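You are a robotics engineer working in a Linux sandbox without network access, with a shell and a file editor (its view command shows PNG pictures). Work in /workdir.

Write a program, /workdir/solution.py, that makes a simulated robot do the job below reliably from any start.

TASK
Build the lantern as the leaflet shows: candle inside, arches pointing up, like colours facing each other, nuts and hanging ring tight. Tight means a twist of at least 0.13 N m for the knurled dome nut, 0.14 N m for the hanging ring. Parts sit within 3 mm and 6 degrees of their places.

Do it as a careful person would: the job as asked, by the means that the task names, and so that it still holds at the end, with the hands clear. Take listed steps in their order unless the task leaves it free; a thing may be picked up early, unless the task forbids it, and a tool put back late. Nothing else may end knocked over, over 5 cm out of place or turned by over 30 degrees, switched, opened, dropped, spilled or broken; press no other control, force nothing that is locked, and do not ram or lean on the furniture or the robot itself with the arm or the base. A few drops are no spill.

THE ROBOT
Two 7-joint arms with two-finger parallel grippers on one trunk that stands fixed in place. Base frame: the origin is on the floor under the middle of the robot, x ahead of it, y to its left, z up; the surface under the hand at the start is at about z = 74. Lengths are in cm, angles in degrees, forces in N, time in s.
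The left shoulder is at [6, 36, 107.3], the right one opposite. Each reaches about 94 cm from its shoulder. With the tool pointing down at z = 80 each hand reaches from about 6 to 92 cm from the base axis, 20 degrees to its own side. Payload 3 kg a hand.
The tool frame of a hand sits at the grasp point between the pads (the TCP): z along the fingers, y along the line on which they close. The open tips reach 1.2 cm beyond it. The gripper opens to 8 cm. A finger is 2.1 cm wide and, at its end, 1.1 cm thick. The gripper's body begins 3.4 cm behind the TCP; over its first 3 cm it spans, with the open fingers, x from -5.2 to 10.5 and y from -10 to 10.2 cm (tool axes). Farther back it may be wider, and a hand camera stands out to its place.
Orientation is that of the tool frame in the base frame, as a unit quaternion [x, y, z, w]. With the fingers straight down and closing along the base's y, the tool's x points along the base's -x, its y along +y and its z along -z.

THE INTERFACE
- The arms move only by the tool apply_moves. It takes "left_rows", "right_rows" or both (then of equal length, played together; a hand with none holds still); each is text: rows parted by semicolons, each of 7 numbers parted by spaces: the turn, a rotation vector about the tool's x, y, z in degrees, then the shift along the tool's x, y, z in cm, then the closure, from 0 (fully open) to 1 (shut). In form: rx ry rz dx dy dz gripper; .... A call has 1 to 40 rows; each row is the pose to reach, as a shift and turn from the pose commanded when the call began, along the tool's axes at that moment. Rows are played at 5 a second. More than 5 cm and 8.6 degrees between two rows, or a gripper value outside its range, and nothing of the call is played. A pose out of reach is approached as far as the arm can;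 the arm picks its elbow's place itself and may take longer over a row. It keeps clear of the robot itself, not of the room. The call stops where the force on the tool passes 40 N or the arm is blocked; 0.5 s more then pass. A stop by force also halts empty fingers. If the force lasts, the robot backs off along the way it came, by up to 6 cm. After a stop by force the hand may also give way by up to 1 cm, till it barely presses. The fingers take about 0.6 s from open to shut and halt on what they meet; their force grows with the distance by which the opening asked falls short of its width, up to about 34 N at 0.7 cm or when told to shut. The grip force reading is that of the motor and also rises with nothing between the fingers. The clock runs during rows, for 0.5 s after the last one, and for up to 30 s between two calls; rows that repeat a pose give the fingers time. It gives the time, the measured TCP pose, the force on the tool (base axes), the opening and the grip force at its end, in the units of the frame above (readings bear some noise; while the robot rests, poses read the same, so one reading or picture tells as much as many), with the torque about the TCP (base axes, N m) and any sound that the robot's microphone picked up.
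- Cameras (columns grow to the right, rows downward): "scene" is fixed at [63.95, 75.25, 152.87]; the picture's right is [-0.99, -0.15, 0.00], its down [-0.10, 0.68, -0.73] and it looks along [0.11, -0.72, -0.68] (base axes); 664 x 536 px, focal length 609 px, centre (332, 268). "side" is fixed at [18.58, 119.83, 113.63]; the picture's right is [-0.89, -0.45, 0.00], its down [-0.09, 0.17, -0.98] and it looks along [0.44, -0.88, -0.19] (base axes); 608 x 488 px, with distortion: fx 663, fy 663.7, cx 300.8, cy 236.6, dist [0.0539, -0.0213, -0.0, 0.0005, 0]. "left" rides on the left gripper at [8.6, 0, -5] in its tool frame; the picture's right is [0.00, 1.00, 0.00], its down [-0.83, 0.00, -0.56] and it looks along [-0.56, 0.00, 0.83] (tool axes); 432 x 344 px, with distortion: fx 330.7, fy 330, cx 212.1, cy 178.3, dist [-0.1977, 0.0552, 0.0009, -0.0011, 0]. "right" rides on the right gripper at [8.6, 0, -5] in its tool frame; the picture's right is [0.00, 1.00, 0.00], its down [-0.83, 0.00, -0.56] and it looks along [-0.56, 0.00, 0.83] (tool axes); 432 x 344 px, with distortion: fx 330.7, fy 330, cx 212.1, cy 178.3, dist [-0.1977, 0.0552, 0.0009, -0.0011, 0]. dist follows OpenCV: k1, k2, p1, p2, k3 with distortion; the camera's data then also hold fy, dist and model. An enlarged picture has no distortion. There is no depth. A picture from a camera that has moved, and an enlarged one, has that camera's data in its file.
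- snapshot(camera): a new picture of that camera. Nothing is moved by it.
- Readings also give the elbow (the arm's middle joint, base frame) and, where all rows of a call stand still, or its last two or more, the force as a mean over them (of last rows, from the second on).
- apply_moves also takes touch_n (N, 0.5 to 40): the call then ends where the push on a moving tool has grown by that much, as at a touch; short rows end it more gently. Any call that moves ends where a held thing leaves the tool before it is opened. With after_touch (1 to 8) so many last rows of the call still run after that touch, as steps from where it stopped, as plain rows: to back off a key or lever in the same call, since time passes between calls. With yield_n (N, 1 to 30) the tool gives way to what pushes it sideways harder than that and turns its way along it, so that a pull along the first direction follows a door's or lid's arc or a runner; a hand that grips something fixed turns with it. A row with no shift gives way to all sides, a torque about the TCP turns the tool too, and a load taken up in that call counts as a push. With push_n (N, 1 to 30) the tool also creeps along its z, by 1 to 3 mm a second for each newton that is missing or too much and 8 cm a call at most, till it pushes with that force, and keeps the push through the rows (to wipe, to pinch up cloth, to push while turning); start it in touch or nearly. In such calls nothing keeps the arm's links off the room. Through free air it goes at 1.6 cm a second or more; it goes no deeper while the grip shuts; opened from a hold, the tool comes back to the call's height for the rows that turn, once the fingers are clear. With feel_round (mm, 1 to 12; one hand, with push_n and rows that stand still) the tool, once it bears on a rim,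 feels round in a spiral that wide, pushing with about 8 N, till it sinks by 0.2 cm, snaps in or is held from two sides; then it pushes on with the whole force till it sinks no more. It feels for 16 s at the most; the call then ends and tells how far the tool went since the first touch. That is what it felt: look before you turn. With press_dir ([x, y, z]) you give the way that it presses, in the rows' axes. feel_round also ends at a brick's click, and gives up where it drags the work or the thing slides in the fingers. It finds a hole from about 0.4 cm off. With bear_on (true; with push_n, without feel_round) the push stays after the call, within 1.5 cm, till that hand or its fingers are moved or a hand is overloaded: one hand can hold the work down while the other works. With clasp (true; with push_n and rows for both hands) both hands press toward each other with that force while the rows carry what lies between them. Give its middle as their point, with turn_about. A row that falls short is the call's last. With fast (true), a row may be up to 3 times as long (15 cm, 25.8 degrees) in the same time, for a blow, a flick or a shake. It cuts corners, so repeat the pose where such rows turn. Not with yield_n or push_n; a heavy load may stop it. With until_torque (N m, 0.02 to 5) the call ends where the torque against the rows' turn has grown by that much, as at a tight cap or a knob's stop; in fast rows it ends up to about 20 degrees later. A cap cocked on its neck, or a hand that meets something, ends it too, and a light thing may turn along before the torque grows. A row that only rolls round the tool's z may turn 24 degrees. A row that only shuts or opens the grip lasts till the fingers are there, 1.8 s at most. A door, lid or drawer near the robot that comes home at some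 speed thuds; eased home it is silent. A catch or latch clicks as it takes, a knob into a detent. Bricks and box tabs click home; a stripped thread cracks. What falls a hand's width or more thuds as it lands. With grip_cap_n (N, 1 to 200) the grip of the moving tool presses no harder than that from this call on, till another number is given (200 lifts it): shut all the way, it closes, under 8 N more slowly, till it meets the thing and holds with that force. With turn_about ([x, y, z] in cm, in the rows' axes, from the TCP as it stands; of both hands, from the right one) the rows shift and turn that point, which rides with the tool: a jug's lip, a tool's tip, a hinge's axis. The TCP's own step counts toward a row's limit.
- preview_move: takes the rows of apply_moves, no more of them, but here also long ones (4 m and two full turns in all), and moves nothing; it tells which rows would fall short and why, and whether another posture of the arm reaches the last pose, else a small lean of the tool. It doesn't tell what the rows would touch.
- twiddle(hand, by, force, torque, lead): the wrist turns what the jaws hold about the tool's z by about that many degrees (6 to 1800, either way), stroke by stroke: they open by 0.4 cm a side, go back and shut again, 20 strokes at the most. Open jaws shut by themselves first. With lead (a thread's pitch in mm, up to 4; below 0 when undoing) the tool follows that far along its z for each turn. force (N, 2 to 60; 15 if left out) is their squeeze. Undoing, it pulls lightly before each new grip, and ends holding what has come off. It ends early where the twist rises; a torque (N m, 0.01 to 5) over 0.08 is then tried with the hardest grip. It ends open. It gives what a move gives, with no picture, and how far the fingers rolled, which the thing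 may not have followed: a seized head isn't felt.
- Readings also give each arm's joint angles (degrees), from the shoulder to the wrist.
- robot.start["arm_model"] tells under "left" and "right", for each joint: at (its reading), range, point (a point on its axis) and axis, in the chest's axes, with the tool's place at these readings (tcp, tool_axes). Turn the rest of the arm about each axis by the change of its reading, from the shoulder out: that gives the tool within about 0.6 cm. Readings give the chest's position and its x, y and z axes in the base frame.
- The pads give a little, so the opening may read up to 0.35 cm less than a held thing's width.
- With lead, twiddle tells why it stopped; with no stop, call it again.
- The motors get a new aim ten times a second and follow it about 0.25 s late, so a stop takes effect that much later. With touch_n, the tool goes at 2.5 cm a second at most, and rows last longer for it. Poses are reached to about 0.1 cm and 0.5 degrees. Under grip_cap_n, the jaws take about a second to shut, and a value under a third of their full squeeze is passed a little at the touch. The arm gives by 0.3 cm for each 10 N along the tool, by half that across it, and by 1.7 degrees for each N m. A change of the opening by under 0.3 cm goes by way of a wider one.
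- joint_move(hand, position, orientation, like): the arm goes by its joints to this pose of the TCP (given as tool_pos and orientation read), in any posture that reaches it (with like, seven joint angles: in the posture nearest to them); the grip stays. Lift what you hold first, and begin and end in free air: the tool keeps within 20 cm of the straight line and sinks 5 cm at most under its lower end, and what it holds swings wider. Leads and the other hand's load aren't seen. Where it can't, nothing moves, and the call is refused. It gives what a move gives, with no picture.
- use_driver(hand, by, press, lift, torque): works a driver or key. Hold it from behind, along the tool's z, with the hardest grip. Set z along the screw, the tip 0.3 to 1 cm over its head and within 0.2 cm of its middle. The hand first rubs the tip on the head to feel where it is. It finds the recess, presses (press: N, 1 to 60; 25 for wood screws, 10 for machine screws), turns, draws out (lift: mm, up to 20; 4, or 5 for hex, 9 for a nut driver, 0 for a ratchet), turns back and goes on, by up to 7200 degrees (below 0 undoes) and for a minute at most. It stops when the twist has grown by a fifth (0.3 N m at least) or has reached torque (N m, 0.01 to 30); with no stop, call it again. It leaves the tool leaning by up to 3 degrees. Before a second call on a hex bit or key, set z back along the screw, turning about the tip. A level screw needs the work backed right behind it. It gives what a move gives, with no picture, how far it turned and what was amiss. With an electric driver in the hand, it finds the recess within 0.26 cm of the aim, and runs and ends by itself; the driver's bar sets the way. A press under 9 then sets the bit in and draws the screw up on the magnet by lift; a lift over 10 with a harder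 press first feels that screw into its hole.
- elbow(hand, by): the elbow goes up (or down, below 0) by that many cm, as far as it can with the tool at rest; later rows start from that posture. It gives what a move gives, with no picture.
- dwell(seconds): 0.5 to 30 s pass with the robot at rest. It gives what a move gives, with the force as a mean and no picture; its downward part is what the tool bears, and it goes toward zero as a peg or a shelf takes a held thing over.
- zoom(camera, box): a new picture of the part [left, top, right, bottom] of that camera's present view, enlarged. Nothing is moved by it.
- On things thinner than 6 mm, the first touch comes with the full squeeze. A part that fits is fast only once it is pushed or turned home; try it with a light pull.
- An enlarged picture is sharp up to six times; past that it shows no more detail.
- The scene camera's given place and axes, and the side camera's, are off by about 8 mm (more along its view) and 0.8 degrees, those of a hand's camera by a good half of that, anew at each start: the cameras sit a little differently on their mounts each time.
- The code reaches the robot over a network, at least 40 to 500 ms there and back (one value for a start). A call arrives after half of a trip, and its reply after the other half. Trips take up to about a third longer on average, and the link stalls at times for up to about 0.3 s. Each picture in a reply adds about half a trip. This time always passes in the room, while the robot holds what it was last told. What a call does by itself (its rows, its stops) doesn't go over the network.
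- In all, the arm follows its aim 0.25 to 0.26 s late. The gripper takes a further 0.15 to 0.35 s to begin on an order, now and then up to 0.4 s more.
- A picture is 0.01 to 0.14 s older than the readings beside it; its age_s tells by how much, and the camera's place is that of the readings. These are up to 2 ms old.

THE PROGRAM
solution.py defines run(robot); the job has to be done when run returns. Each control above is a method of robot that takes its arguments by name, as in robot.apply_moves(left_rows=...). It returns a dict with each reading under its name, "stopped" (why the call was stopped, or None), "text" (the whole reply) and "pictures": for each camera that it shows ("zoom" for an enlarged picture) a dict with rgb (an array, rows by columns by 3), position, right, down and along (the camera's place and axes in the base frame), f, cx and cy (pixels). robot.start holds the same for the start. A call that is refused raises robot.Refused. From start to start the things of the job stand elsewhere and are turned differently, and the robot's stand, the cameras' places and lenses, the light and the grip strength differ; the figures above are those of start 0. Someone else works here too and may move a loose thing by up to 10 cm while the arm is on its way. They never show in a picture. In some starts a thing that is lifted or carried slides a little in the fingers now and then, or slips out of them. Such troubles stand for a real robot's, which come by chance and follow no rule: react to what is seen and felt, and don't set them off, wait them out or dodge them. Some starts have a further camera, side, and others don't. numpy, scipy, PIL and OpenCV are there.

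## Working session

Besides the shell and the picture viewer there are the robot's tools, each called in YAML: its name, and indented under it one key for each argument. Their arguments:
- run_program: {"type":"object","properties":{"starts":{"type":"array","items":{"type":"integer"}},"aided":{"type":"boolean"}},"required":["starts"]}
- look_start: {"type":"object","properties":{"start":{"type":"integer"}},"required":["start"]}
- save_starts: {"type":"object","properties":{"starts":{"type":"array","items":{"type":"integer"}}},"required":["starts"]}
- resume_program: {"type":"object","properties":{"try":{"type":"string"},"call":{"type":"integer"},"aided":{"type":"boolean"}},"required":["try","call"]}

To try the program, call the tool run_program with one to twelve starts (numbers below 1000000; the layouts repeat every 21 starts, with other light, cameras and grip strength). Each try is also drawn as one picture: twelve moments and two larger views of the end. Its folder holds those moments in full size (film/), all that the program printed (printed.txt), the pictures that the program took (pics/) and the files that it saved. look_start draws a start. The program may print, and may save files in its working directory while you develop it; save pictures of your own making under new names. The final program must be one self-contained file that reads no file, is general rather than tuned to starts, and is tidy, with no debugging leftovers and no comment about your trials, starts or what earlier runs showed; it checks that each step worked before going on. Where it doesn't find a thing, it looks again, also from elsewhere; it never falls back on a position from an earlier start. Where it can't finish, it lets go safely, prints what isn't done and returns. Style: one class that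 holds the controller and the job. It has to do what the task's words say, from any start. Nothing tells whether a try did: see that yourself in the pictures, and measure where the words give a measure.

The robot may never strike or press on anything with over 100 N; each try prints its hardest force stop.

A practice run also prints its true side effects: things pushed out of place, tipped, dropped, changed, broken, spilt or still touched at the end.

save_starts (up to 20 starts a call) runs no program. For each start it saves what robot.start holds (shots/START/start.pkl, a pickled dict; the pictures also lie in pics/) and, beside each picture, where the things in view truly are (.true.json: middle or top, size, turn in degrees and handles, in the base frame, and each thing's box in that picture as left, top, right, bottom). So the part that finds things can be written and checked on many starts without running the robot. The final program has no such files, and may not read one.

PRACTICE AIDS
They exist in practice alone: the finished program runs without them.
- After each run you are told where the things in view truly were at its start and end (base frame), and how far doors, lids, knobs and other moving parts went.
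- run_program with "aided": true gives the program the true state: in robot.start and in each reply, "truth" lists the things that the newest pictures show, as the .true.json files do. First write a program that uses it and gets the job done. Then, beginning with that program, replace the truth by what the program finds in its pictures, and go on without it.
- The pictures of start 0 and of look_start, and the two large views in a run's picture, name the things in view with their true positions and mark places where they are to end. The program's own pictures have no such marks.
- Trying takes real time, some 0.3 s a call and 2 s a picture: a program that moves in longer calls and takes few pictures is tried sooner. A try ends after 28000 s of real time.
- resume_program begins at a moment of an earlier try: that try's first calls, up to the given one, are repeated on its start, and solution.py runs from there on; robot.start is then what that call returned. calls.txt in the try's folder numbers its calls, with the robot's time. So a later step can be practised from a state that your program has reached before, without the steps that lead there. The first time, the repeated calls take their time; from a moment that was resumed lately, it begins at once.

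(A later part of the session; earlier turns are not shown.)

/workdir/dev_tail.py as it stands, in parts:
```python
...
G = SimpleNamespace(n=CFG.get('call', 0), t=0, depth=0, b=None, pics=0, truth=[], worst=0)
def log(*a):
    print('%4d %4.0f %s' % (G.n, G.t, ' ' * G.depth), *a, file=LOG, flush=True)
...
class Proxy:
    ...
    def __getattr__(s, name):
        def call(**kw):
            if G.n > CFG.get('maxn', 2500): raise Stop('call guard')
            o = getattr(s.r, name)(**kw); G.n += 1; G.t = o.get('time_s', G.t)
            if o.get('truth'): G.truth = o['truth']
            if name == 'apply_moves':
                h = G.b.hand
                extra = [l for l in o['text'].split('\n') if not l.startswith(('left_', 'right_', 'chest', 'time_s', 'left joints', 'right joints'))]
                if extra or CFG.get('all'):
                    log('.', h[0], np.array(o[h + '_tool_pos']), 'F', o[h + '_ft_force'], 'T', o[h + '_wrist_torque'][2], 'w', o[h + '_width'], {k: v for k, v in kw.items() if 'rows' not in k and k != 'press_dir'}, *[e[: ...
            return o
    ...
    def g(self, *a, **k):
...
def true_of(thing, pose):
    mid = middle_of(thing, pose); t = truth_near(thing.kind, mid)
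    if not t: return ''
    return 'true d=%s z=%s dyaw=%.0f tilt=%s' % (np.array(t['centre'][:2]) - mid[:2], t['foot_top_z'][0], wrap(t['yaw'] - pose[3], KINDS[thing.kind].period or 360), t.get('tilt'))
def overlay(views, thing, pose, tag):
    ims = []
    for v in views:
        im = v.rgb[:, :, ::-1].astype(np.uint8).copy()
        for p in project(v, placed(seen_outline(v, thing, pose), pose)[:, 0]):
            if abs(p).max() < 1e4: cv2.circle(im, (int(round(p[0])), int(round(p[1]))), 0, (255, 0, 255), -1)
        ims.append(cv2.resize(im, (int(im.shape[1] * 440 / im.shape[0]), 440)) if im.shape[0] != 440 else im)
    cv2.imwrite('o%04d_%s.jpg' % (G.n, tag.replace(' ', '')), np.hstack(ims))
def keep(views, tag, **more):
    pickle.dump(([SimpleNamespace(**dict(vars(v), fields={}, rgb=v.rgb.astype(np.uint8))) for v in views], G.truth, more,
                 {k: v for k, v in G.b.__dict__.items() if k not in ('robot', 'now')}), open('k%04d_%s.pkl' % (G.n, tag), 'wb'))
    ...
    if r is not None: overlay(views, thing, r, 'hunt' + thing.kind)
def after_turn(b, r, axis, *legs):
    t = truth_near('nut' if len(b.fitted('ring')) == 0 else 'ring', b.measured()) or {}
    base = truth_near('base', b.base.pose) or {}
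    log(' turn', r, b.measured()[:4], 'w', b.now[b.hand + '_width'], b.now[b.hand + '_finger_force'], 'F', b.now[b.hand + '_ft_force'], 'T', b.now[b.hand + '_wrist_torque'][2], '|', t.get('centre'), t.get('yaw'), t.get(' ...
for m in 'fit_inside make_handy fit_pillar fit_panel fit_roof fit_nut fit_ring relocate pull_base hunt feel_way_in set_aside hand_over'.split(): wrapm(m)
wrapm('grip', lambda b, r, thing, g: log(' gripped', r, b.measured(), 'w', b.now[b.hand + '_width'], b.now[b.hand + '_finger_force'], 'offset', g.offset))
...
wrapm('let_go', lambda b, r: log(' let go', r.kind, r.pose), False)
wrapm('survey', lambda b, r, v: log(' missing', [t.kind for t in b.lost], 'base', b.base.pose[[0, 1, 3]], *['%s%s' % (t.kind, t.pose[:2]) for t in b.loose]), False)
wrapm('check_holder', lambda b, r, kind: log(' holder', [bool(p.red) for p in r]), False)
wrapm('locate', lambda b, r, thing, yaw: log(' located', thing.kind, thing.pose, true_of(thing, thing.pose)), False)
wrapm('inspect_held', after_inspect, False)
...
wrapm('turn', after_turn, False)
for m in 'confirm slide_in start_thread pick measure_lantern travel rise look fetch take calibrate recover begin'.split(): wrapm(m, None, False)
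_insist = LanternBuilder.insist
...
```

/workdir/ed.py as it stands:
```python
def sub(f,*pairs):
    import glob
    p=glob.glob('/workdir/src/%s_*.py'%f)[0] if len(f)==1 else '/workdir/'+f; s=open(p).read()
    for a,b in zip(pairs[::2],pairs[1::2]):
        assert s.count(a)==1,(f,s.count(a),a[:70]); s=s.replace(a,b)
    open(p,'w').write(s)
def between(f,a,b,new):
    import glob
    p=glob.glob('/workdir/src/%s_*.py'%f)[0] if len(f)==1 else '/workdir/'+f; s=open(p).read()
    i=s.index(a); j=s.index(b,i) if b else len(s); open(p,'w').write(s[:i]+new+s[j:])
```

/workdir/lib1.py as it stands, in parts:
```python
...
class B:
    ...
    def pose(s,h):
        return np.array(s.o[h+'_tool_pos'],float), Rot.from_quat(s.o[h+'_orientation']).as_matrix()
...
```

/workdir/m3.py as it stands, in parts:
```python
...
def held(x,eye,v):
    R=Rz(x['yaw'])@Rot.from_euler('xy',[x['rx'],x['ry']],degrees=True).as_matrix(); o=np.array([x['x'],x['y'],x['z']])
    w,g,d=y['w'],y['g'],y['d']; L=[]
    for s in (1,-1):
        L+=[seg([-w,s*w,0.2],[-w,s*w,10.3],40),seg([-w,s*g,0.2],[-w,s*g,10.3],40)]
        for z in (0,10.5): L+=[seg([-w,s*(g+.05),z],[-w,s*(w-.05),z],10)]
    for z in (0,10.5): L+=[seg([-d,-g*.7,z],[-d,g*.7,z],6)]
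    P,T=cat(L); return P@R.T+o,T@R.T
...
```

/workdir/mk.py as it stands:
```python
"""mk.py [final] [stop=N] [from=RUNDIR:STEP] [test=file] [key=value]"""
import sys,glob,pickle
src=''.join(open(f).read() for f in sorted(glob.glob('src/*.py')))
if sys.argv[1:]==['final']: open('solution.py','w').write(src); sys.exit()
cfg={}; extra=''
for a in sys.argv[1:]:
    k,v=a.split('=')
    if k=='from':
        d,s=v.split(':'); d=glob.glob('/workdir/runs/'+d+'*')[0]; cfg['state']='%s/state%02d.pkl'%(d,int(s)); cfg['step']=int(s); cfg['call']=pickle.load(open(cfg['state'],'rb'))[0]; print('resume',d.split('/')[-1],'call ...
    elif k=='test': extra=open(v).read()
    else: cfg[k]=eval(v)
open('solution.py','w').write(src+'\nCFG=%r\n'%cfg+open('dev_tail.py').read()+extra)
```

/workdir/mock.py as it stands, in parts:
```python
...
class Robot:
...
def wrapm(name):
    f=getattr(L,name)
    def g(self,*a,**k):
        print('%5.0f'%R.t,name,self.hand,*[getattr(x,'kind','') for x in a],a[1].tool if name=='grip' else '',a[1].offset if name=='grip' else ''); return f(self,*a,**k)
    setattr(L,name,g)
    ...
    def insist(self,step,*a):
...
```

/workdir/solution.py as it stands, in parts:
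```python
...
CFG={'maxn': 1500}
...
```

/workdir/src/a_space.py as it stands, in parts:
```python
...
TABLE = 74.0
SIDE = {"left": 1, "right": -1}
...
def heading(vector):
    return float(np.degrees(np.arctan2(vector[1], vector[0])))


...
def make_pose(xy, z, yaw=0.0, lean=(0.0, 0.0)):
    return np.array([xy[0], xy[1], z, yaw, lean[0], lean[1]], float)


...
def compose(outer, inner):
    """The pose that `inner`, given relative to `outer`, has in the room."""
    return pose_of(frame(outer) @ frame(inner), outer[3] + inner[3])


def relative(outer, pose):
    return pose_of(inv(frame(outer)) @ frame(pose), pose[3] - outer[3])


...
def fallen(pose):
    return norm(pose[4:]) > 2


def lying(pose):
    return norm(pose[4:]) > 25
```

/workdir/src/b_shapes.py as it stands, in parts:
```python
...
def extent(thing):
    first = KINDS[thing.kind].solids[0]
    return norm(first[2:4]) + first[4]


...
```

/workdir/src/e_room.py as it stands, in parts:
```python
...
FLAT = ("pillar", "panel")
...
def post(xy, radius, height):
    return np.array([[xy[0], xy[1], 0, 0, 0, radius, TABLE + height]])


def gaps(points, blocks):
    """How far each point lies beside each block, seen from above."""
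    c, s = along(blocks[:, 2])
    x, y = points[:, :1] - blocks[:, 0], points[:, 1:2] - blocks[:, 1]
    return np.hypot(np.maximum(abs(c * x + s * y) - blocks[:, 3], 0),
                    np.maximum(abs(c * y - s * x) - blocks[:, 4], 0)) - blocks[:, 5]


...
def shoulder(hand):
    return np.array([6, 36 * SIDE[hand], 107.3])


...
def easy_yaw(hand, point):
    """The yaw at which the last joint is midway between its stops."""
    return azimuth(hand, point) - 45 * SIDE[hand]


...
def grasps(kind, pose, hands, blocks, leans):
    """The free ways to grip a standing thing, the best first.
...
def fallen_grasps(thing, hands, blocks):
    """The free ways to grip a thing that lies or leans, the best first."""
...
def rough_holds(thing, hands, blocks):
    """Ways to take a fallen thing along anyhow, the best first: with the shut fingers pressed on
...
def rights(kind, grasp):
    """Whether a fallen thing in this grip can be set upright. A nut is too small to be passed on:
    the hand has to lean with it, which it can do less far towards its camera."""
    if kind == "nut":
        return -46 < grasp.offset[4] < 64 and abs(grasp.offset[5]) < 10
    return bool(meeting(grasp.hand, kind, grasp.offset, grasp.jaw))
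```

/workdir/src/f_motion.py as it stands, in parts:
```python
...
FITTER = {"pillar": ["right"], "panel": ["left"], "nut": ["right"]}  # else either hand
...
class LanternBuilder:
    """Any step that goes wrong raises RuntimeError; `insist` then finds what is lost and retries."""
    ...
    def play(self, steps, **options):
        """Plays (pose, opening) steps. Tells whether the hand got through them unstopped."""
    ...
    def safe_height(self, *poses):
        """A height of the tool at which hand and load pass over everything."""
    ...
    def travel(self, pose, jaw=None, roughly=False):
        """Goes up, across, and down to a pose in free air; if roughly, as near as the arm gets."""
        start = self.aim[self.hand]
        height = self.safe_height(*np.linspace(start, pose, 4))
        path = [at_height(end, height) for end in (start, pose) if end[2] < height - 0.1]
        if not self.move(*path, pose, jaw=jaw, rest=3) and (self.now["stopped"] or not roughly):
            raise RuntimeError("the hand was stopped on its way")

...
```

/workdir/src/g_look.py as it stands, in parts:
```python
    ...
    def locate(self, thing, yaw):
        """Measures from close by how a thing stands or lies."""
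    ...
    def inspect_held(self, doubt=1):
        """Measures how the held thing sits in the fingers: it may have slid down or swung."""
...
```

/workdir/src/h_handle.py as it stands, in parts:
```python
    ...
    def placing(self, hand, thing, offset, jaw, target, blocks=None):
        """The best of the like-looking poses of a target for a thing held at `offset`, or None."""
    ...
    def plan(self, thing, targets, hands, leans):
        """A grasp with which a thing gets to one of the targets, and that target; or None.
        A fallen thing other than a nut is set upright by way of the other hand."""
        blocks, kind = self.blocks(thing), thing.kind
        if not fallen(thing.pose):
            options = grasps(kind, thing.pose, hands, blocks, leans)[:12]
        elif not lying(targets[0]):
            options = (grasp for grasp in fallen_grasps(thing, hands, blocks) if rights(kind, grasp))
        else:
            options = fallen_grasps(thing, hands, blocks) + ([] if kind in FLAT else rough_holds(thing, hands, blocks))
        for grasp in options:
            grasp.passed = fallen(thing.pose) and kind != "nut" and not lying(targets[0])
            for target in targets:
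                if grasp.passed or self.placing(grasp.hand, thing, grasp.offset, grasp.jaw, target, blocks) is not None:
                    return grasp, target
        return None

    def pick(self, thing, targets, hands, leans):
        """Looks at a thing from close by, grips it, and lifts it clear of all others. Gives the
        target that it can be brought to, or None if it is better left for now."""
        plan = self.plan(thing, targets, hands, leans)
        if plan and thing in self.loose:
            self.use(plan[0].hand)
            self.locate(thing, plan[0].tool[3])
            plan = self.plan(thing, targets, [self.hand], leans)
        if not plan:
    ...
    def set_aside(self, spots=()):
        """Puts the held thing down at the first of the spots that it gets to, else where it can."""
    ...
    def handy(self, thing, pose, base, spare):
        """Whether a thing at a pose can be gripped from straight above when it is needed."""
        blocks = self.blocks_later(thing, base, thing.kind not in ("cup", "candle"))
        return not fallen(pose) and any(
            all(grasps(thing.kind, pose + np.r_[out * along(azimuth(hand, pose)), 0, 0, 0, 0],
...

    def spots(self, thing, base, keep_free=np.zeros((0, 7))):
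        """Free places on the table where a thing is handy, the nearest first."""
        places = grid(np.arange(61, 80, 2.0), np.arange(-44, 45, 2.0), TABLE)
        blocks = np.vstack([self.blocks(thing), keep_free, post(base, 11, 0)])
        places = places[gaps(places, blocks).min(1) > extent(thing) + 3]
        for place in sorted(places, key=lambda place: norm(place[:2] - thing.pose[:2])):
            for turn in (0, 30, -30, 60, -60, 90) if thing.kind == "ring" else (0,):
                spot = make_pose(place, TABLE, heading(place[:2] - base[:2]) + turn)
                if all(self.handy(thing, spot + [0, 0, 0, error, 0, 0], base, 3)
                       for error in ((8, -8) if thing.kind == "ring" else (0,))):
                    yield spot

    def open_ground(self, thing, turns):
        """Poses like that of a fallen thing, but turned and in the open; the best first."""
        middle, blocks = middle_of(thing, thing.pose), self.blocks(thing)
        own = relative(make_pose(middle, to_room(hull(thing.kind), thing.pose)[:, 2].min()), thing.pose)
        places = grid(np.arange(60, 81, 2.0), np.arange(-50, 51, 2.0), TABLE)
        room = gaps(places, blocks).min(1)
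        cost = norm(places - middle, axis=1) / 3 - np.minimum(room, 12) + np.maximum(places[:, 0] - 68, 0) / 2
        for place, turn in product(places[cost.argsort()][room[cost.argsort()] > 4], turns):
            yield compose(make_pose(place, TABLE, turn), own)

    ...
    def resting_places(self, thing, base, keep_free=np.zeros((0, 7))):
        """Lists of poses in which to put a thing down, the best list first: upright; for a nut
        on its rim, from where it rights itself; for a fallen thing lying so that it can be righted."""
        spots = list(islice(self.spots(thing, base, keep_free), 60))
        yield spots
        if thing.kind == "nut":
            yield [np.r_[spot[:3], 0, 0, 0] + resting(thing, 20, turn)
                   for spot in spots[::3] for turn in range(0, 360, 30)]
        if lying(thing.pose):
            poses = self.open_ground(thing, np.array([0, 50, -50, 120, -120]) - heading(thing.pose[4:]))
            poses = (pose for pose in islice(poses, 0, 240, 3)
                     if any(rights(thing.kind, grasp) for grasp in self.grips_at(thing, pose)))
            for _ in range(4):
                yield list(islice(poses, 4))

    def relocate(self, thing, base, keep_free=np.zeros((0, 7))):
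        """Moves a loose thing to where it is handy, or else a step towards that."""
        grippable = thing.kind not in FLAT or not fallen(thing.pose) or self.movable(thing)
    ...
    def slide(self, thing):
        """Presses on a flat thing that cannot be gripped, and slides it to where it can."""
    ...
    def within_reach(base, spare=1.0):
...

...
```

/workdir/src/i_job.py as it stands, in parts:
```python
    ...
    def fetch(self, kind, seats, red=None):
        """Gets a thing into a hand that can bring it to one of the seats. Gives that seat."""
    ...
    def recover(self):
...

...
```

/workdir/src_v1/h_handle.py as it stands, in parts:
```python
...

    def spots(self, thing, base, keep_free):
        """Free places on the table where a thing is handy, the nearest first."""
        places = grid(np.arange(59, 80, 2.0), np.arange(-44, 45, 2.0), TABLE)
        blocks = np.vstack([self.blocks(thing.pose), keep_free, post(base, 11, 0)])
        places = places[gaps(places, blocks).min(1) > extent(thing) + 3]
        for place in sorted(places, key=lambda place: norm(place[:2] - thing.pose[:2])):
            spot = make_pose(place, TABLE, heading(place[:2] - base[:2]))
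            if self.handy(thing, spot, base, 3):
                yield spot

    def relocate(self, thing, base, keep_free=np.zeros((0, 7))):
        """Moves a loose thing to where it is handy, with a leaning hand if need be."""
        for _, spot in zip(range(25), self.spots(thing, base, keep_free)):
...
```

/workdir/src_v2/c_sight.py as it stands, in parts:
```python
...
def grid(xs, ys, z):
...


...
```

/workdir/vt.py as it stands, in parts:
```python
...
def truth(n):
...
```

```bash
cd /workdir; python3 - <<'E'
from vt import *
for n in range(21):
    T=truth(n); g=lambda k:[t for t in T if k in t['name']]
    b=g('base')[0]; p=make_pose(b['centre'],74,b['yaw'])
    m=lambda k: np.mean([t['centre'][:2] for t in g(k)],0).round() if g(k) else None
    print(n,p[[0,1]],LanternBuilder.within_reach(p,0),'pillars',m('pillar'),'panels',m('panel'),'cup',m('cup'),'nuts',[tuple(int(v) for v in t['centre'][:2]) for t in g('nut')])
E
```

```text
0 [70.5  2.1] False pillars [ 78. -22.] panels [80. 31.] cup [64. 14.] nuts [(61, -12), (71, -24), (65, -10), (64, -21)]
1 [77.4  2.1] False pillars [ 85. -20.] panels [76. 33.] cup [64. 16.] nuts [(65, -5), (57, -8), (64, -9), (59, -14)]
2 [70.5 -0.7] False pillars [ 87. -27.] panels [72. 31.] cup [68. 14.] nuts [(60, -4), (59, -11), (63, -14), (60, -18)]
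3 [73.3  1.6] False pillars [ 84. -27.] panels [83. 27.] cup [60.  2.] nuts [(75, -12), (57, -16), (80, -8), (68, -20)]
4 [74.3  2. ] False pillars [ 83. -20.] panels [76. 29.] cup [59. 10.] nuts [(58, -7), (73, -21), (72, -12), (66, -10)]
5 [72.6  1.3] False pillars [ 85. -18.] panels [70. 33.] cup [59. 11.] nuts [(76, -12), (61, -7), (71, -12), (64, -21)]
6 [75.2 -2.9] False pillars [ 79. -26.] panels [82. 33.] cup [59.  8.] nuts [(62, -7), (61, -12), (62, 0), (67, -14)]
7 [74.2 -0.8] False pillars [ 86. -23.] panels [75. 31.] cup [66. 18.] nuts [(63, 0), (63, -20), (77, -11), (72, -21)]
8 [77.1  2.4] False pillars [ 82. -27.] panels [83. 33.] cup [62. 15.] nuts [(57, -11), (62, -9), (73, -17), (68, -11)]
9 [73.1  1.3] False pillars [ 85. -28.] panels [77. 29.] cup [60. 10.] nuts [(59, -13), (66, -22), (66, -13), (76, -13)]
10 [70.9 -1.9] False pillars [ 83. -25.] panels [70. 31.] cup [60. 10.] nuts [(57, -13), (59, -10), (64, -15), (69, -11)]
11 [71.5 -3. ] False pillars [ 83. -11.] panels [75. 30.] cup [63. 18.] nuts [(72, -13), (58, -9), (77, -16), (64, -13)]
12 [76.3 -0.4] False pillars [ 83. -24.] panels [80. 28.] cup [62. 15.] nuts [(58, -2), (62, -12), (73, -15), (58, -7)]
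13 [70.5  0. ] False pillars [ 83. -28.] panels [82. 32.] cup [67. 18.] nuts [(72, -17), (65, -10), (76, -10), (60, -13)]
14 [71.5 -2.3] False pillars [ 85. -18.] panels [69. 29.] cup [61.  9.] nuts [(62, -9), (61, -16), (80, 0), (78, -15)]
15 [74.9  1.9] False pillars [ 83. -22.] panels [73. 31.] cup [62.  2.] nuts [(76, -12), (57, -7), (64, -12), (72, -15)]
16 [75.1  0.1] False pillars [ 84. -28.] panels [78. 32.] cup [62.  1.] nuts [(58, -9), (63, -8), (62, -13), (75, -22)]
17 [71.8 -0.3] False pillars [ 81. -29.] panels [79. 29.] cup [61.  4.] nuts [(59, -5), (61, -13), (68, -11), (58, -12)]
18 [76.6 -2.3] False pillars [ 86. -27.] panels [63. 27.] cup [59.  9.] nuts [(74, -16), (62, -8), (66, -10), (72, -11)]
19 [75.3  2.7] False pillars [ 82. -20.] panels [84. 31.] cup [62. 14.] nuts [(62, -6), (72, -13), (62, 0), (70, -22)]
20 [72.4  3.5] False pillars [ 86. -22.] panels [64. 30.] cup [60. 14.] nuts [(62, -2), (73, -9), (73, -17), (59, -13)]
```

```bash
cd /workdir; python3 - <<'E'
from ed import *
between('h','        blocks, kind = self.blocks(thing), thing.kind\n','    def pick(','''        blocks, kind, righting = self.blocks(thing), thing.kind, fallen(thing.pose) and not lying(targets[0])
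        if not fallen(thing.pose):
            options = grasps(kind, thing.pose, hands, blocks, leans)[:12]
        else:
            options = fallen_grasps(thing, hands, blocks)
            options += [] if righting or kind in FLAT else rough_holds(thing, hands, blocks)
        for grasp in options:
            grasp.passed = righting and kind != "nut" and rights(kind, grasp)
            for target in targets:
                if grasp.passed or self.placing(grasp.hand, thing, grasp.offset, grasp.jaw, target, blocks) is not None:
                    return grasp, target
        return None

''')
between('h','    def spots(','    def open_ground(','''    def spots(self, thing, base, keep_free):
        """Free places on the table, the nearest first; for a held thing those in its hand's reach."""
        places = grid(np.arange(61, 80, 2.0), np.arange(-44, 45, 2.0), TABLE)
        blocks = np.vstack([self.blocks(thing), keep_free, post(base, 11, 0)])
        places = places[gaps(places, blocks).min(1) > extent(thing) + 3]
        if self.held:
            places = places[norm(places - shoulder(self.hand), axis=1) < 88 + norm(self.held.pose[4:]) / 3]
        return [make_pose(place, TABLE, heading(place[:2] - base[:2]) + turn)
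                for place in sorted(places, key=lambda place: norm(place[:2] - thing.pose[:2]))
                for turn in ((0, 30, -30, 60, -60, 90) if thing.kind == "ring" else (0,))]

''')
sub('h','''        spots = list(islice(self.spots(thing, base, keep_free), 60))
        yield spots
''','''        free, errors = self.spots(thing, base, keep_free), (8, -8) if thing.kind == "ring" else (0,)
        spots = list(islice((spot for spot in free if all(
            self.handy(thing, spot + [0, 0, 0, error, 0, 0], base, 3) for error in errors)), 60))
        yield spots
''','''                yield list(islice(poses, 4))
''','''                yield list(islice(poses, 4))
        elif self.held:
            yield sorted(free, key=lambda spot: max(norm(spot[:3] - shoulder(hand)) for hand in FITTER.get(thing.kind, SIDE)))
''')
sub('dev_tail.py',"hunt feel_way_in set_aside hand_over'","hunt feel_way_in set_aside hand_over slide'",
"            if name == 'apply_moves':\n","""            if name == 'apply_moves':
                q = o[G.b.hand + '_joint angles']
                if abs(q[0]) > 70: log('joints', G.b.hand, q, o[G.b.hand + '_tool_pos'])
""","    if thing.kind != 'candle' or 'cup' not in t['name'])]" if 0 else "def overlay(","def overlay(",
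"log(' located', thing.kind, thing.pose, true_of(thing, thing.pose)), False)","after_locate(b, thing), False)",
"def after_turn(","""def after_locate(b, thing):
    log(' located', thing.kind, thing.pose, true_of(thing, thing.pose))
    if fallen(thing.pose): overlay(G.views[-2:], thing, thing.pose, 'loc' + thing.kind); keep(G.views[-2:], 'loc' + thing.kind, thing=thing, pose=thing.pose)
G.views = []
def after_look(b, r, *a): G.views = G.views[-2:] + [r]
wrapm('look', after_look, False)
def after_turn(""","measure_lantern travel rise look fetch","measure_lantern travel rise fetch",
"'%s%s' % (t.kind, t.pose[:2])","'%s%s' % (t.kind, t.pose[:2])")
E
cat > t_gym.py <<'E'
def test(b):
    base = [t for t in b.robot.start['truth'] if 'base' in t['name']][0]['centre']
    key = min(CFG['gym'], key=lambda k: norm(np.array(k) - base[:2]))
    b.insist(b.begin); b.know_lantern = lambda: None
    for kind, x, y, force in CFG['gym'][key]:
        if G.t > CFG.get('tmax', 650): break
        log('======== gym', kind, x, y, force)
        side = -1 if kind in ('pillar', 'nut') else 1
        seats = [relative(b.base.pose, make_pose((60, yy), TABLE + (1.6 if kind in FLAT else 14))) for yy in (8 * side, 0)]
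        red = True if kind == 'panel' else None
        def get():
            for attempt in range(4):
                try:
                    if attempt or b.lost: b.recover()
                    down = [t for t in b.loose if t.kind == kind and fallen(t.pose)]
                    if force and down and attempt == 0: b.slide(down[0])
                    for _ in range(4):
                        down = [t for t in b.loose if t.kind == kind == 'nut' and fallen(t.pose)]
                        if down: b.relocate(down[0], b.base.pose); b.locate(down[0], easy_yaw(b.hand, down[0].pose))
                    return b.fetch(kind, seats, red) is not None
                except (RuntimeError, b.robot.Refused) as e: log('Trouble', e); print('Trouble', e)
                if G.t > CFG.get('tmax', 650) + 150: break
        if b.held and b.held.kind != kind: b.set_aside()
        if not b.held and not get(): continue
        t = b.held; t.seat = None
        tool = b.aim[b.hand].copy(); tool[:2] = x, y; tool[2] = b.safe_height(tool); tool[4:] *= 1
        way = (tool - b.aim[b.hand]) * [1, 1, 0, 0, 0, 0]; way = 9 * way / (norm(way) + 1e-6)
        b.travel(tool - way)
        b.held = None; t.pose = compose(tool, t.pose)
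        b.play([(tool - way * (1 - k / 2), 0 if k < 2 else t.jaw) for k in range(1, 4)] + [(tool + way / 2, t.jaw)] * 6)
        b.lost.append(t); t0 = G.t
        r = get(); print('gym', kind, r, '%.0f s' % (G.t - t0))
        if r: b.inspect_held(1.5)
E
python3 mk.py test=t_gym.py all=0 "gym={(70.9,-1.9):[('panel',63,16,0),('panel',68,14,1),('panel',63,10,0),('panel',66,12,0)],(72.4,3.5):[('pillar',70,-14,0),('pillar',66,-10,1),('pillar',72,-12,0),('pillar',72,-12,0)],(70.5,2.1):[('nut',64,-30,0),('ring',64,22,0),('nut',63,-6,0),('ring',64,18,0),('nut',63,-30,0)],(74.2,-0.8):[('candle',64,12,0),('cup',64,14,0),('cup',64,14,0),('candle',64,12,0)]}"; export OMP_NUM_THREADS=1; STEPS=5 FORK=1 timeout 200 python3 mock.py 20 | cut -c1-200
```

```text
RES 20 5.0 ok pillar [ 79.78  -8.72  74.9  272.14 -89.94  -3.37] gap 14.3 drops 1 t 172 cpu 3  
The lantern is built.
start 20 robot s 1543 calls 567 cpu 27 in place 16 of 16
```

run_program:
  starts: [10,20,0,7]
  aided: true

```text
start 10: the program ran to its end; ended at 104 s after 47 calls; force stops 0; side effects: none; picture: runs/025_start10/film.png
truly, at the start (base frame, cm): lantern base middle [70.9, -1.9, 80.6], turned -96.0 degrees; grooved pillar middle [81.0, -17.3, 80.6], turned -76.0 degrees; grooved pillar middle [82.2, -22.3, 80.6], turned -76.0 degrees; grooved pillar middle [83.4, -27.4, 80.6], turned -76.0 degrees; grooved pillar middle [84.6, -32.4, 80.6], turned -76.0 degrees; red glazed panel middle [73.8, 37.7, 80.0], turned -28.0 degrees; green glazed panel middle [69.3, 29.2, 80.0], turned -28.0 degrees; red glazed panel middle [71.5, 33.5, 80.0], turned -28.0 degrees; green glazed panel middle [67.0, 25.0, 80.0], turned -28.0 degrees; candle cup middle [60.2, 9.7, 75.0], turned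 -120.0 degrees; candle middle [81.8, 7.4, 76.5], turned -103.0 degrees; lantern roof middle [69.0, -33.5, 76.5], turned -86.0 degrees; knurled dome nut middle [57.2, -13.9, 75.0], turned -107.0 degrees; knurled dome nut middle [59.2, -10.0, 75.0], turned -109.0 degrees; knurled dome nut middle [64.6, -15.3, 75.0], turned -119.0 degrees; knurled dome nut middle [69.6, -11.2, 75.0], turned -125.0 degrees
truly, at the end (base frame, cm): lantern base middle [70.9, -1.9, 80.6], turned -96.0 degrees; grooved pillar middle [81.0, -17.3, 80.6], turned -76.0 degrees; grooved pillar middle [82.2, -22.3, 80.6], turned -76.0 degrees; grooved pillar middle [83.4, -27.4, 80.6], turned -76.0 degrees; grooved pillar middle [84.6, -32.4, 80.6], turned -76.0 degrees; red glazed panel middle [73.8, 37.7, 80.0], turned -28.0 degrees; green glazed panel middle [69.3, 29.2, 80.0], turned -28.0 degrees; red glazed panel middle [60.3, 8.2, 76.2], turned -35.0 degrees; green glazed panel middle [67.0, 25.0, 80.0], turned -28.0 degrees; candle cup middle [61.7, 12.6, 75.9], turned -74.0 degrees; candle middle [81.8, 7.4, 76.5], turned -103.0 degrees; lantern roof middle [69.0, -33.5, 76.5], turned -86.0 degrees; knurled dome nut middle [57.2, -13.9, 75.0], turned -107.0 degrees; knurled dome nut middle [59.2, -10.0, 75.0], turned -109.0 degrees; knurled dome nut middle [64.6, -15.3, 75.0], turned -119.0 degrees; knurled dome nut middle [69.6, -11.2, 75.0], turned -125.0 degrees
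"solution.py", line 2022, in keep
    pickle.dump(([SimpleNamespace(**dict(vars(v), fields={}, rgb=v.rgb.astype(np.uint8))) for v in views], G.truth, more,
    ~~~~~~~~~~~^^^^^^^^^^^^^^^^^^^^^^^^^^^^^^^^^^^^^^^^^^^^^^^^^^^^^^^^^^^^^^^^^^^^^^^^^^^^^^^^^^^^^^^^^^^^^^^^^^^^^^^^^^
                 {k: v for k, v in G.b.__dict__.items() if k not in ('robot', 'now')}), open('k%04d_%s.pkl' % (G.n, tag), 'wb'))
                 ^^^^^^^^^^^^^^^^^^^^^^^^^^^^^^^^^^^^^^^^^^^^^^^^^^^^^^^^^^^^^^^^^^^^^^^^^^^^^^^^^^^^^^^^^^^^^^^^^^^^^^^^^^^^^^^
AttributeError: Can't get local object 'test.<locals>.<lambda>'

start 20: the program ran to its end; ended at 130 s after 51 calls; force stops 0; side effects: none; picture: runs/025_start20/film.png
truly, at the start (base frame, cm): lantern base middle [72.4, 3.5, 80.6], turned -96.0 degrees; grooved pillar middle [90.3, -15.1, 80.6], turned -124.0 degrees; grooved pillar middle [87.4, -19.4, 80.6], turned -124.0 degrees; grooved pillar middle [84.5, -23.7, 80.6], turned -124.0 degrees; grooved pillar middle [81.6, -28.0, 80.6], turned -124.0 degrees; red glazed panel middle [66.2, 37.2, 80.0], turned -16.0 degrees; green glazed panel middle [63.6, 28.0, 80.0], turned -16.0 degrees; red glazed panel middle [64.9, 32.6, 80.0], turned -16.0 degrees; green glazed panel middle [62.3, 23.4, 80.0], turned -16.0 degrees; candle cup middle [59.8, 13.6, 75.0], turned -79.0 degrees; candle middle [75.9, 14.4, 76.5], turned -108.0 degrees; lantern roof middle [65.5, -28.6, 76.5], turned -89.0 degrees; knurled dome nut middle [62.2, -2.0, 75.0], turned -55.0 degrees; knurled dome nut middle [73.0, -9.1, 75.0], turned -117.0 degrees; knurled dome nut middle [73.9, -17.6, 75.0], turned -103.0 degrees; knurled dome nut middle [59.2, -13.0, 75.0], turned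 -56.0 degrees
truly, at the end (base frame, cm): lantern base middle [72.4, 3.5, 80.6], turned -96.0 degrees; grooved pillar middle [70.3, -13.8, 79.2], turned -123.0 degrees; grooved pillar middle [87.4, -19.4, 80.6], turned -124.0 degrees; grooved pillar middle [84.5, -23.7, 80.6], turned -124.0 degrees; grooved pillar middle [81.6, -28.0, 80.6], turned -124.0 degrees; red glazed panel middle [66.2, 37.2, 80.0], turned -16.0 degrees; green glazed panel middle [63.6, 28.0, 80.0], turned -16.0 degrees; red glazed panel middle [64.9, 32.6, 80.0], turned -16.0 degrees; green glazed panel middle [62.3, 23.4, 80.0], turned -16.0 degrees; candle cup middle [59.8, 13.6, 75.0], turned -79.0 degrees; candle middle [75.9, 14.4, 76.5], turned -108.0 degrees; lantern roof middle [65.5, -28.6, 76.5], turned -89.0 degrees; knurled dome nut middle [62.2, -2.0, 75.0], turned -55.0 degrees; knurled dome nut middle [73.0, -9.1, 75.0], turned -117.0 degrees; knurled dome nut middle [73.9, -17.6, 75.0], turned -103.0 degrees; knurled dome nut middle [59.2, -13.0, 75.0], turned -56.0 degrees
"solution.py", line 2022, in keep
    pickle.dump(([SimpleNamespace(**dict(vars(v), fields={}, rgb=v.rgb.astype(np.uint8))) for v in views], G.truth, more,
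    ~~~~~~~~~~~^^^^^^^^^^^^^^^^^^^^^^^^^^^^^^^^^^^^^^^^^^^^^^^^^^^^^^^^^^^^^^^^^^^^^^^^^^^^^^^^^^^^^^^^^^^^^^^^^^^^^^^^^^
                 {k: v for k, v in G.b.__dict__.items() if k not in ('robot', 'now')}), open('k%04d_%s.pkl' % (G.n, tag), 'wb'))
                 ^^^^^^^^^^^^^^^^^^^^^^^^^^^^^^^^^^^^^^^^^^^^^^^^^^^^^^^^^^^^^^^^^^^^^^^^^^^^^^^^^^^^^^^^^^^^^^^^^^^^^^^^^^^^^^^
AttributeError: Can't get local object 'test.<locals>.<lambda>'

start 0: the program ran to its end; ended at 117 s after 49 calls; force stops 0; side effects: none; picture: runs/025_start0/film.png
truly, at the start (base frame, cm): lantern base middle [70.5, 2.1, 80.6], turned -77.0 degrees; grooved pillar middle [78.7, -13.7, 80.6], turned -92.0 degrees; grooved pillar middle [78.5, -18.9, 80.6], turned -92.0 degrees; grooved pillar middle [78.3, -24.1, 80.6], turned -92.0 degrees; grooved pillar middle [78.2, -29.3, 80.6], turned -92.0 degrees; red glazed panel middle [82.4, 37.8, 80.0], turned -24.0 degrees; green glazed panel middle [78.6, 29.0, 80.0], turned -24.0 degrees; red glazed panel middle [80.5, 33.4, 80.0], turned -24.0 degrees; green glazed panel middle [76.7, 24.6, 80.0], turned -24.0 degrees; candle cup middle [63.9, 14.1, 75.0], turned -67.0 degrees; candle middle [81.4, 9.0, 76.5], turned -107.0 degrees; lantern roof middle [64.1, -33.3, 76.5], turned -90.0 degrees; knurled dome nut middle [61.0, -12.8, 75.0], turned -84.0 degrees; knurled dome nut middle [71.8, -24.6, 75.0], turned -87.0 degrees; knurled dome nut middle [65.4, -10.2, 75.0], turned -55.0 degrees; knurled dome nut middle [64.2, -21.6, 75.0], turned -118.0 degrees
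truly, at the end (base frame, cm): lantern base middle [70.5, 2.1, 80.6], turned -77.0 degrees; grooved pillar middle [78.7, -13.7, 80.6], turned -92.0 degrees; grooved pillar middle [78.5, -18.9, 80.6], turned -92.0 degrees; grooved pillar middle [78.3, -24.1, 80.6], turned -92.0 degrees; grooved pillar middle [78.2, -29.3, 80.6], turned -92.0 degrees; red glazed panel middle [82.4, 37.8, 80.0], turned -24.0 degrees; green glazed panel middle [78.6, 29.0, 80.0], turned -24.0 degrees; red glazed panel middle [80.5, 33.4, 80.0], turned -24.0 degrees; green glazed panel middle [76.7, 24.6, 80.0], turned -24.0 degrees; candle cup middle [63.9, 14.1, 75.0], turned -67.0 degrees; candle middle [81.4, 9.0, 76.5], turned -107.0 degrees; lantern roof middle [64.1, -33.4, 76.5], turned -90.0 degrees; knurled dome nut middle [61.0, -12.8, 75.0], turned -84.0 degrees; knurled dome nut middle [71.8, -24.6, 75.0], turned -87.0 degrees; knurled dome nut middle [65.4, -10.2, 75.0], turned -55.0 degrees; knurled dome nut middle [63.1, -17.2, 75.0], turned -133.0 degrees
"solution.py", line 2022, in keep
    pickle.dump(([SimpleNamespace(**dict(vars(v), fields={}, rgb=v.rgb.astype(np.uint8))) for v in views], G.truth, more,
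    ~~~~~~~~~~~^^^^^^^^^^^^^^^^^^^^^^^^^^^^^^^^^^^^^^^^^^^^^^^^^^^^^^^^^^^^^^^^^^^^^^^^^^^^^^^^^^^^^^^^^^^^^^^^^^^^^^^^^^
                 {k: v for k, v in G.b.__dict__.items() if k not in ('robot', 'now')}), open('k%04d_%s.pkl' % (G.n, tag), 'wb'))
                 ^^^^^^^^^^^^^^^^^^^^^^^^^^^^^^^^^^^^^^^^^^^^^^^^^^^^^^^^^^^^^^^^^^^^^^^^^^^^^^^^^^^^^^^^^^^^^^^^^^^^^^^^^^^^^^^
AttributeError: Can't get local object 'test.<locals>.<lambda>'

start 7: the program ran to its end; ended at 109 s after 51 calls; force stops 0; side effects: none; picture: runs/025_start7/film.png
truly, at the start (base frame, cm): lantern base middle [74.2, -0.8, 80.6], turned -107.0 degrees; grooved pillar middle [83.9, -15.4, 80.6], turned -78.0 degrees; grooved pillar middle [85.0, -20.4, 80.6], turned -78.0 degrees; grooved pillar middle [86.0, -25.5, 80.6], turned -78.0 degrees; grooved pillar middle [87.1, -30.6, 80.6], turned -78.0 degrees; red glazed panel middle [74.8, 38.1, 80.0], turned 2.0 degrees; green glazed panel middle [75.1, 28.5, 80.0], turned 2.0 degrees; red glazed panel middle [75.0, 33.3, 80.0], turned 2.0 degrees; green glazed panel middle [75.3, 23.7, 80.0], turned 2.0 degrees; candle cup middle [66.0, 18.4, 75.0], turned -82.0 degrees; candle middle [60.5, 11.7, 76.5], turned -106.0 degrees; lantern roof middle [67.3, -34.3, 76.5], turned -81.0 degrees; knurled dome nut middle [63.0, -0.1, 75.0], turned -67.0 degrees; knurled dome nut middle [63.0, -20.3, 75.0], turned -85.0 degrees; knurled dome nut middle [77.1, -11.2, 75.0], turned -96.0 degrees; knurled dome nut middle [72.3, -21.0, 75.0], turned -60.0 degrees
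truly, at the end (base frame, cm): lantern base middle [74.2, -0.8, 80.6], turned -107.0 degrees; grooved pillar middle [83.9, -15.4, 80.6], turned -78.0 degrees; grooved pillar middle [85.0, -20.4, 80.6], turned -78.0 degrees; grooved pillar middle [86.0, -25.5, 80.6], turned -78.0 degrees; grooved pillar middle [87.1, -30.6, 80.6], turned -78.0 degrees; red glazed panel middle [74.8, 38.1, 80.0], turned 2.0 degrees; green glazed panel middle [75.1, 28.5, 80.0], turned 2.0 degrees; red glazed panel middle [75.0, 33.3, 80.0], turned 2.0 degrees; green glazed panel middle [75.3, 23.7, 80.0], turned 2.0 degrees; candle cup middle [66.0, 18.4, 75.0], turned -82.0 degrees; candle middle [58.8, 4.9, 76.5], turned -103.0 degrees; lantern roof middle [67.3, -34.3, 76.5], turned -81.0 degrees; knurled dome nut middle [63.0, -0.1, 75.0], turned -67.0 degrees; knurled dome nut middle [63.0, -20.3, 75.0], turned -85.0 degrees; knurled dome nut middle [77.1, -11.2, 75.0], turned -96.0 degrees; knurled dome nut middle [72.3, -21.0, 75.0], turned -60.0 degrees
Trouble the candle was not gripped
"solution.py", line 2022, in keep
    pickle.dump(([SimpleNamespace(**dict(vars(v), fields={}, rgb=v.rgb.astype(np.uint8))) for v in views], G.truth, more,
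    ~~~~~~~~~~~^^^^^^^^^^^^^^^^^^^^^^^^^^^^^^^^^^^^^^^^^^^^^^^^^^^^^^^^^^^^^^^^^^^^^^^^^^^^^^^^^^^^^^^^^^^^^^^^^^^^^^^^^^
                 {k: v for k, v in G.b.__dict__.items() if k not in ('robot', 'now')}), open('k%04d_%s.pkl' % (G.n, tag), 'wb'))
                 ^^^^^^^^^^^^^^^^^^^^^^^^^^^^^^^^^^^^^^^^^^^^^^^^^^^^^^^^^^^^^^^^^^^^^^^^^^^^^^^^^^^^^^^^^^^^^^^^^^^^^^^^^^^^^^^
AttributeError: Can't get local object 'test.<locals>.<lambda>'
```

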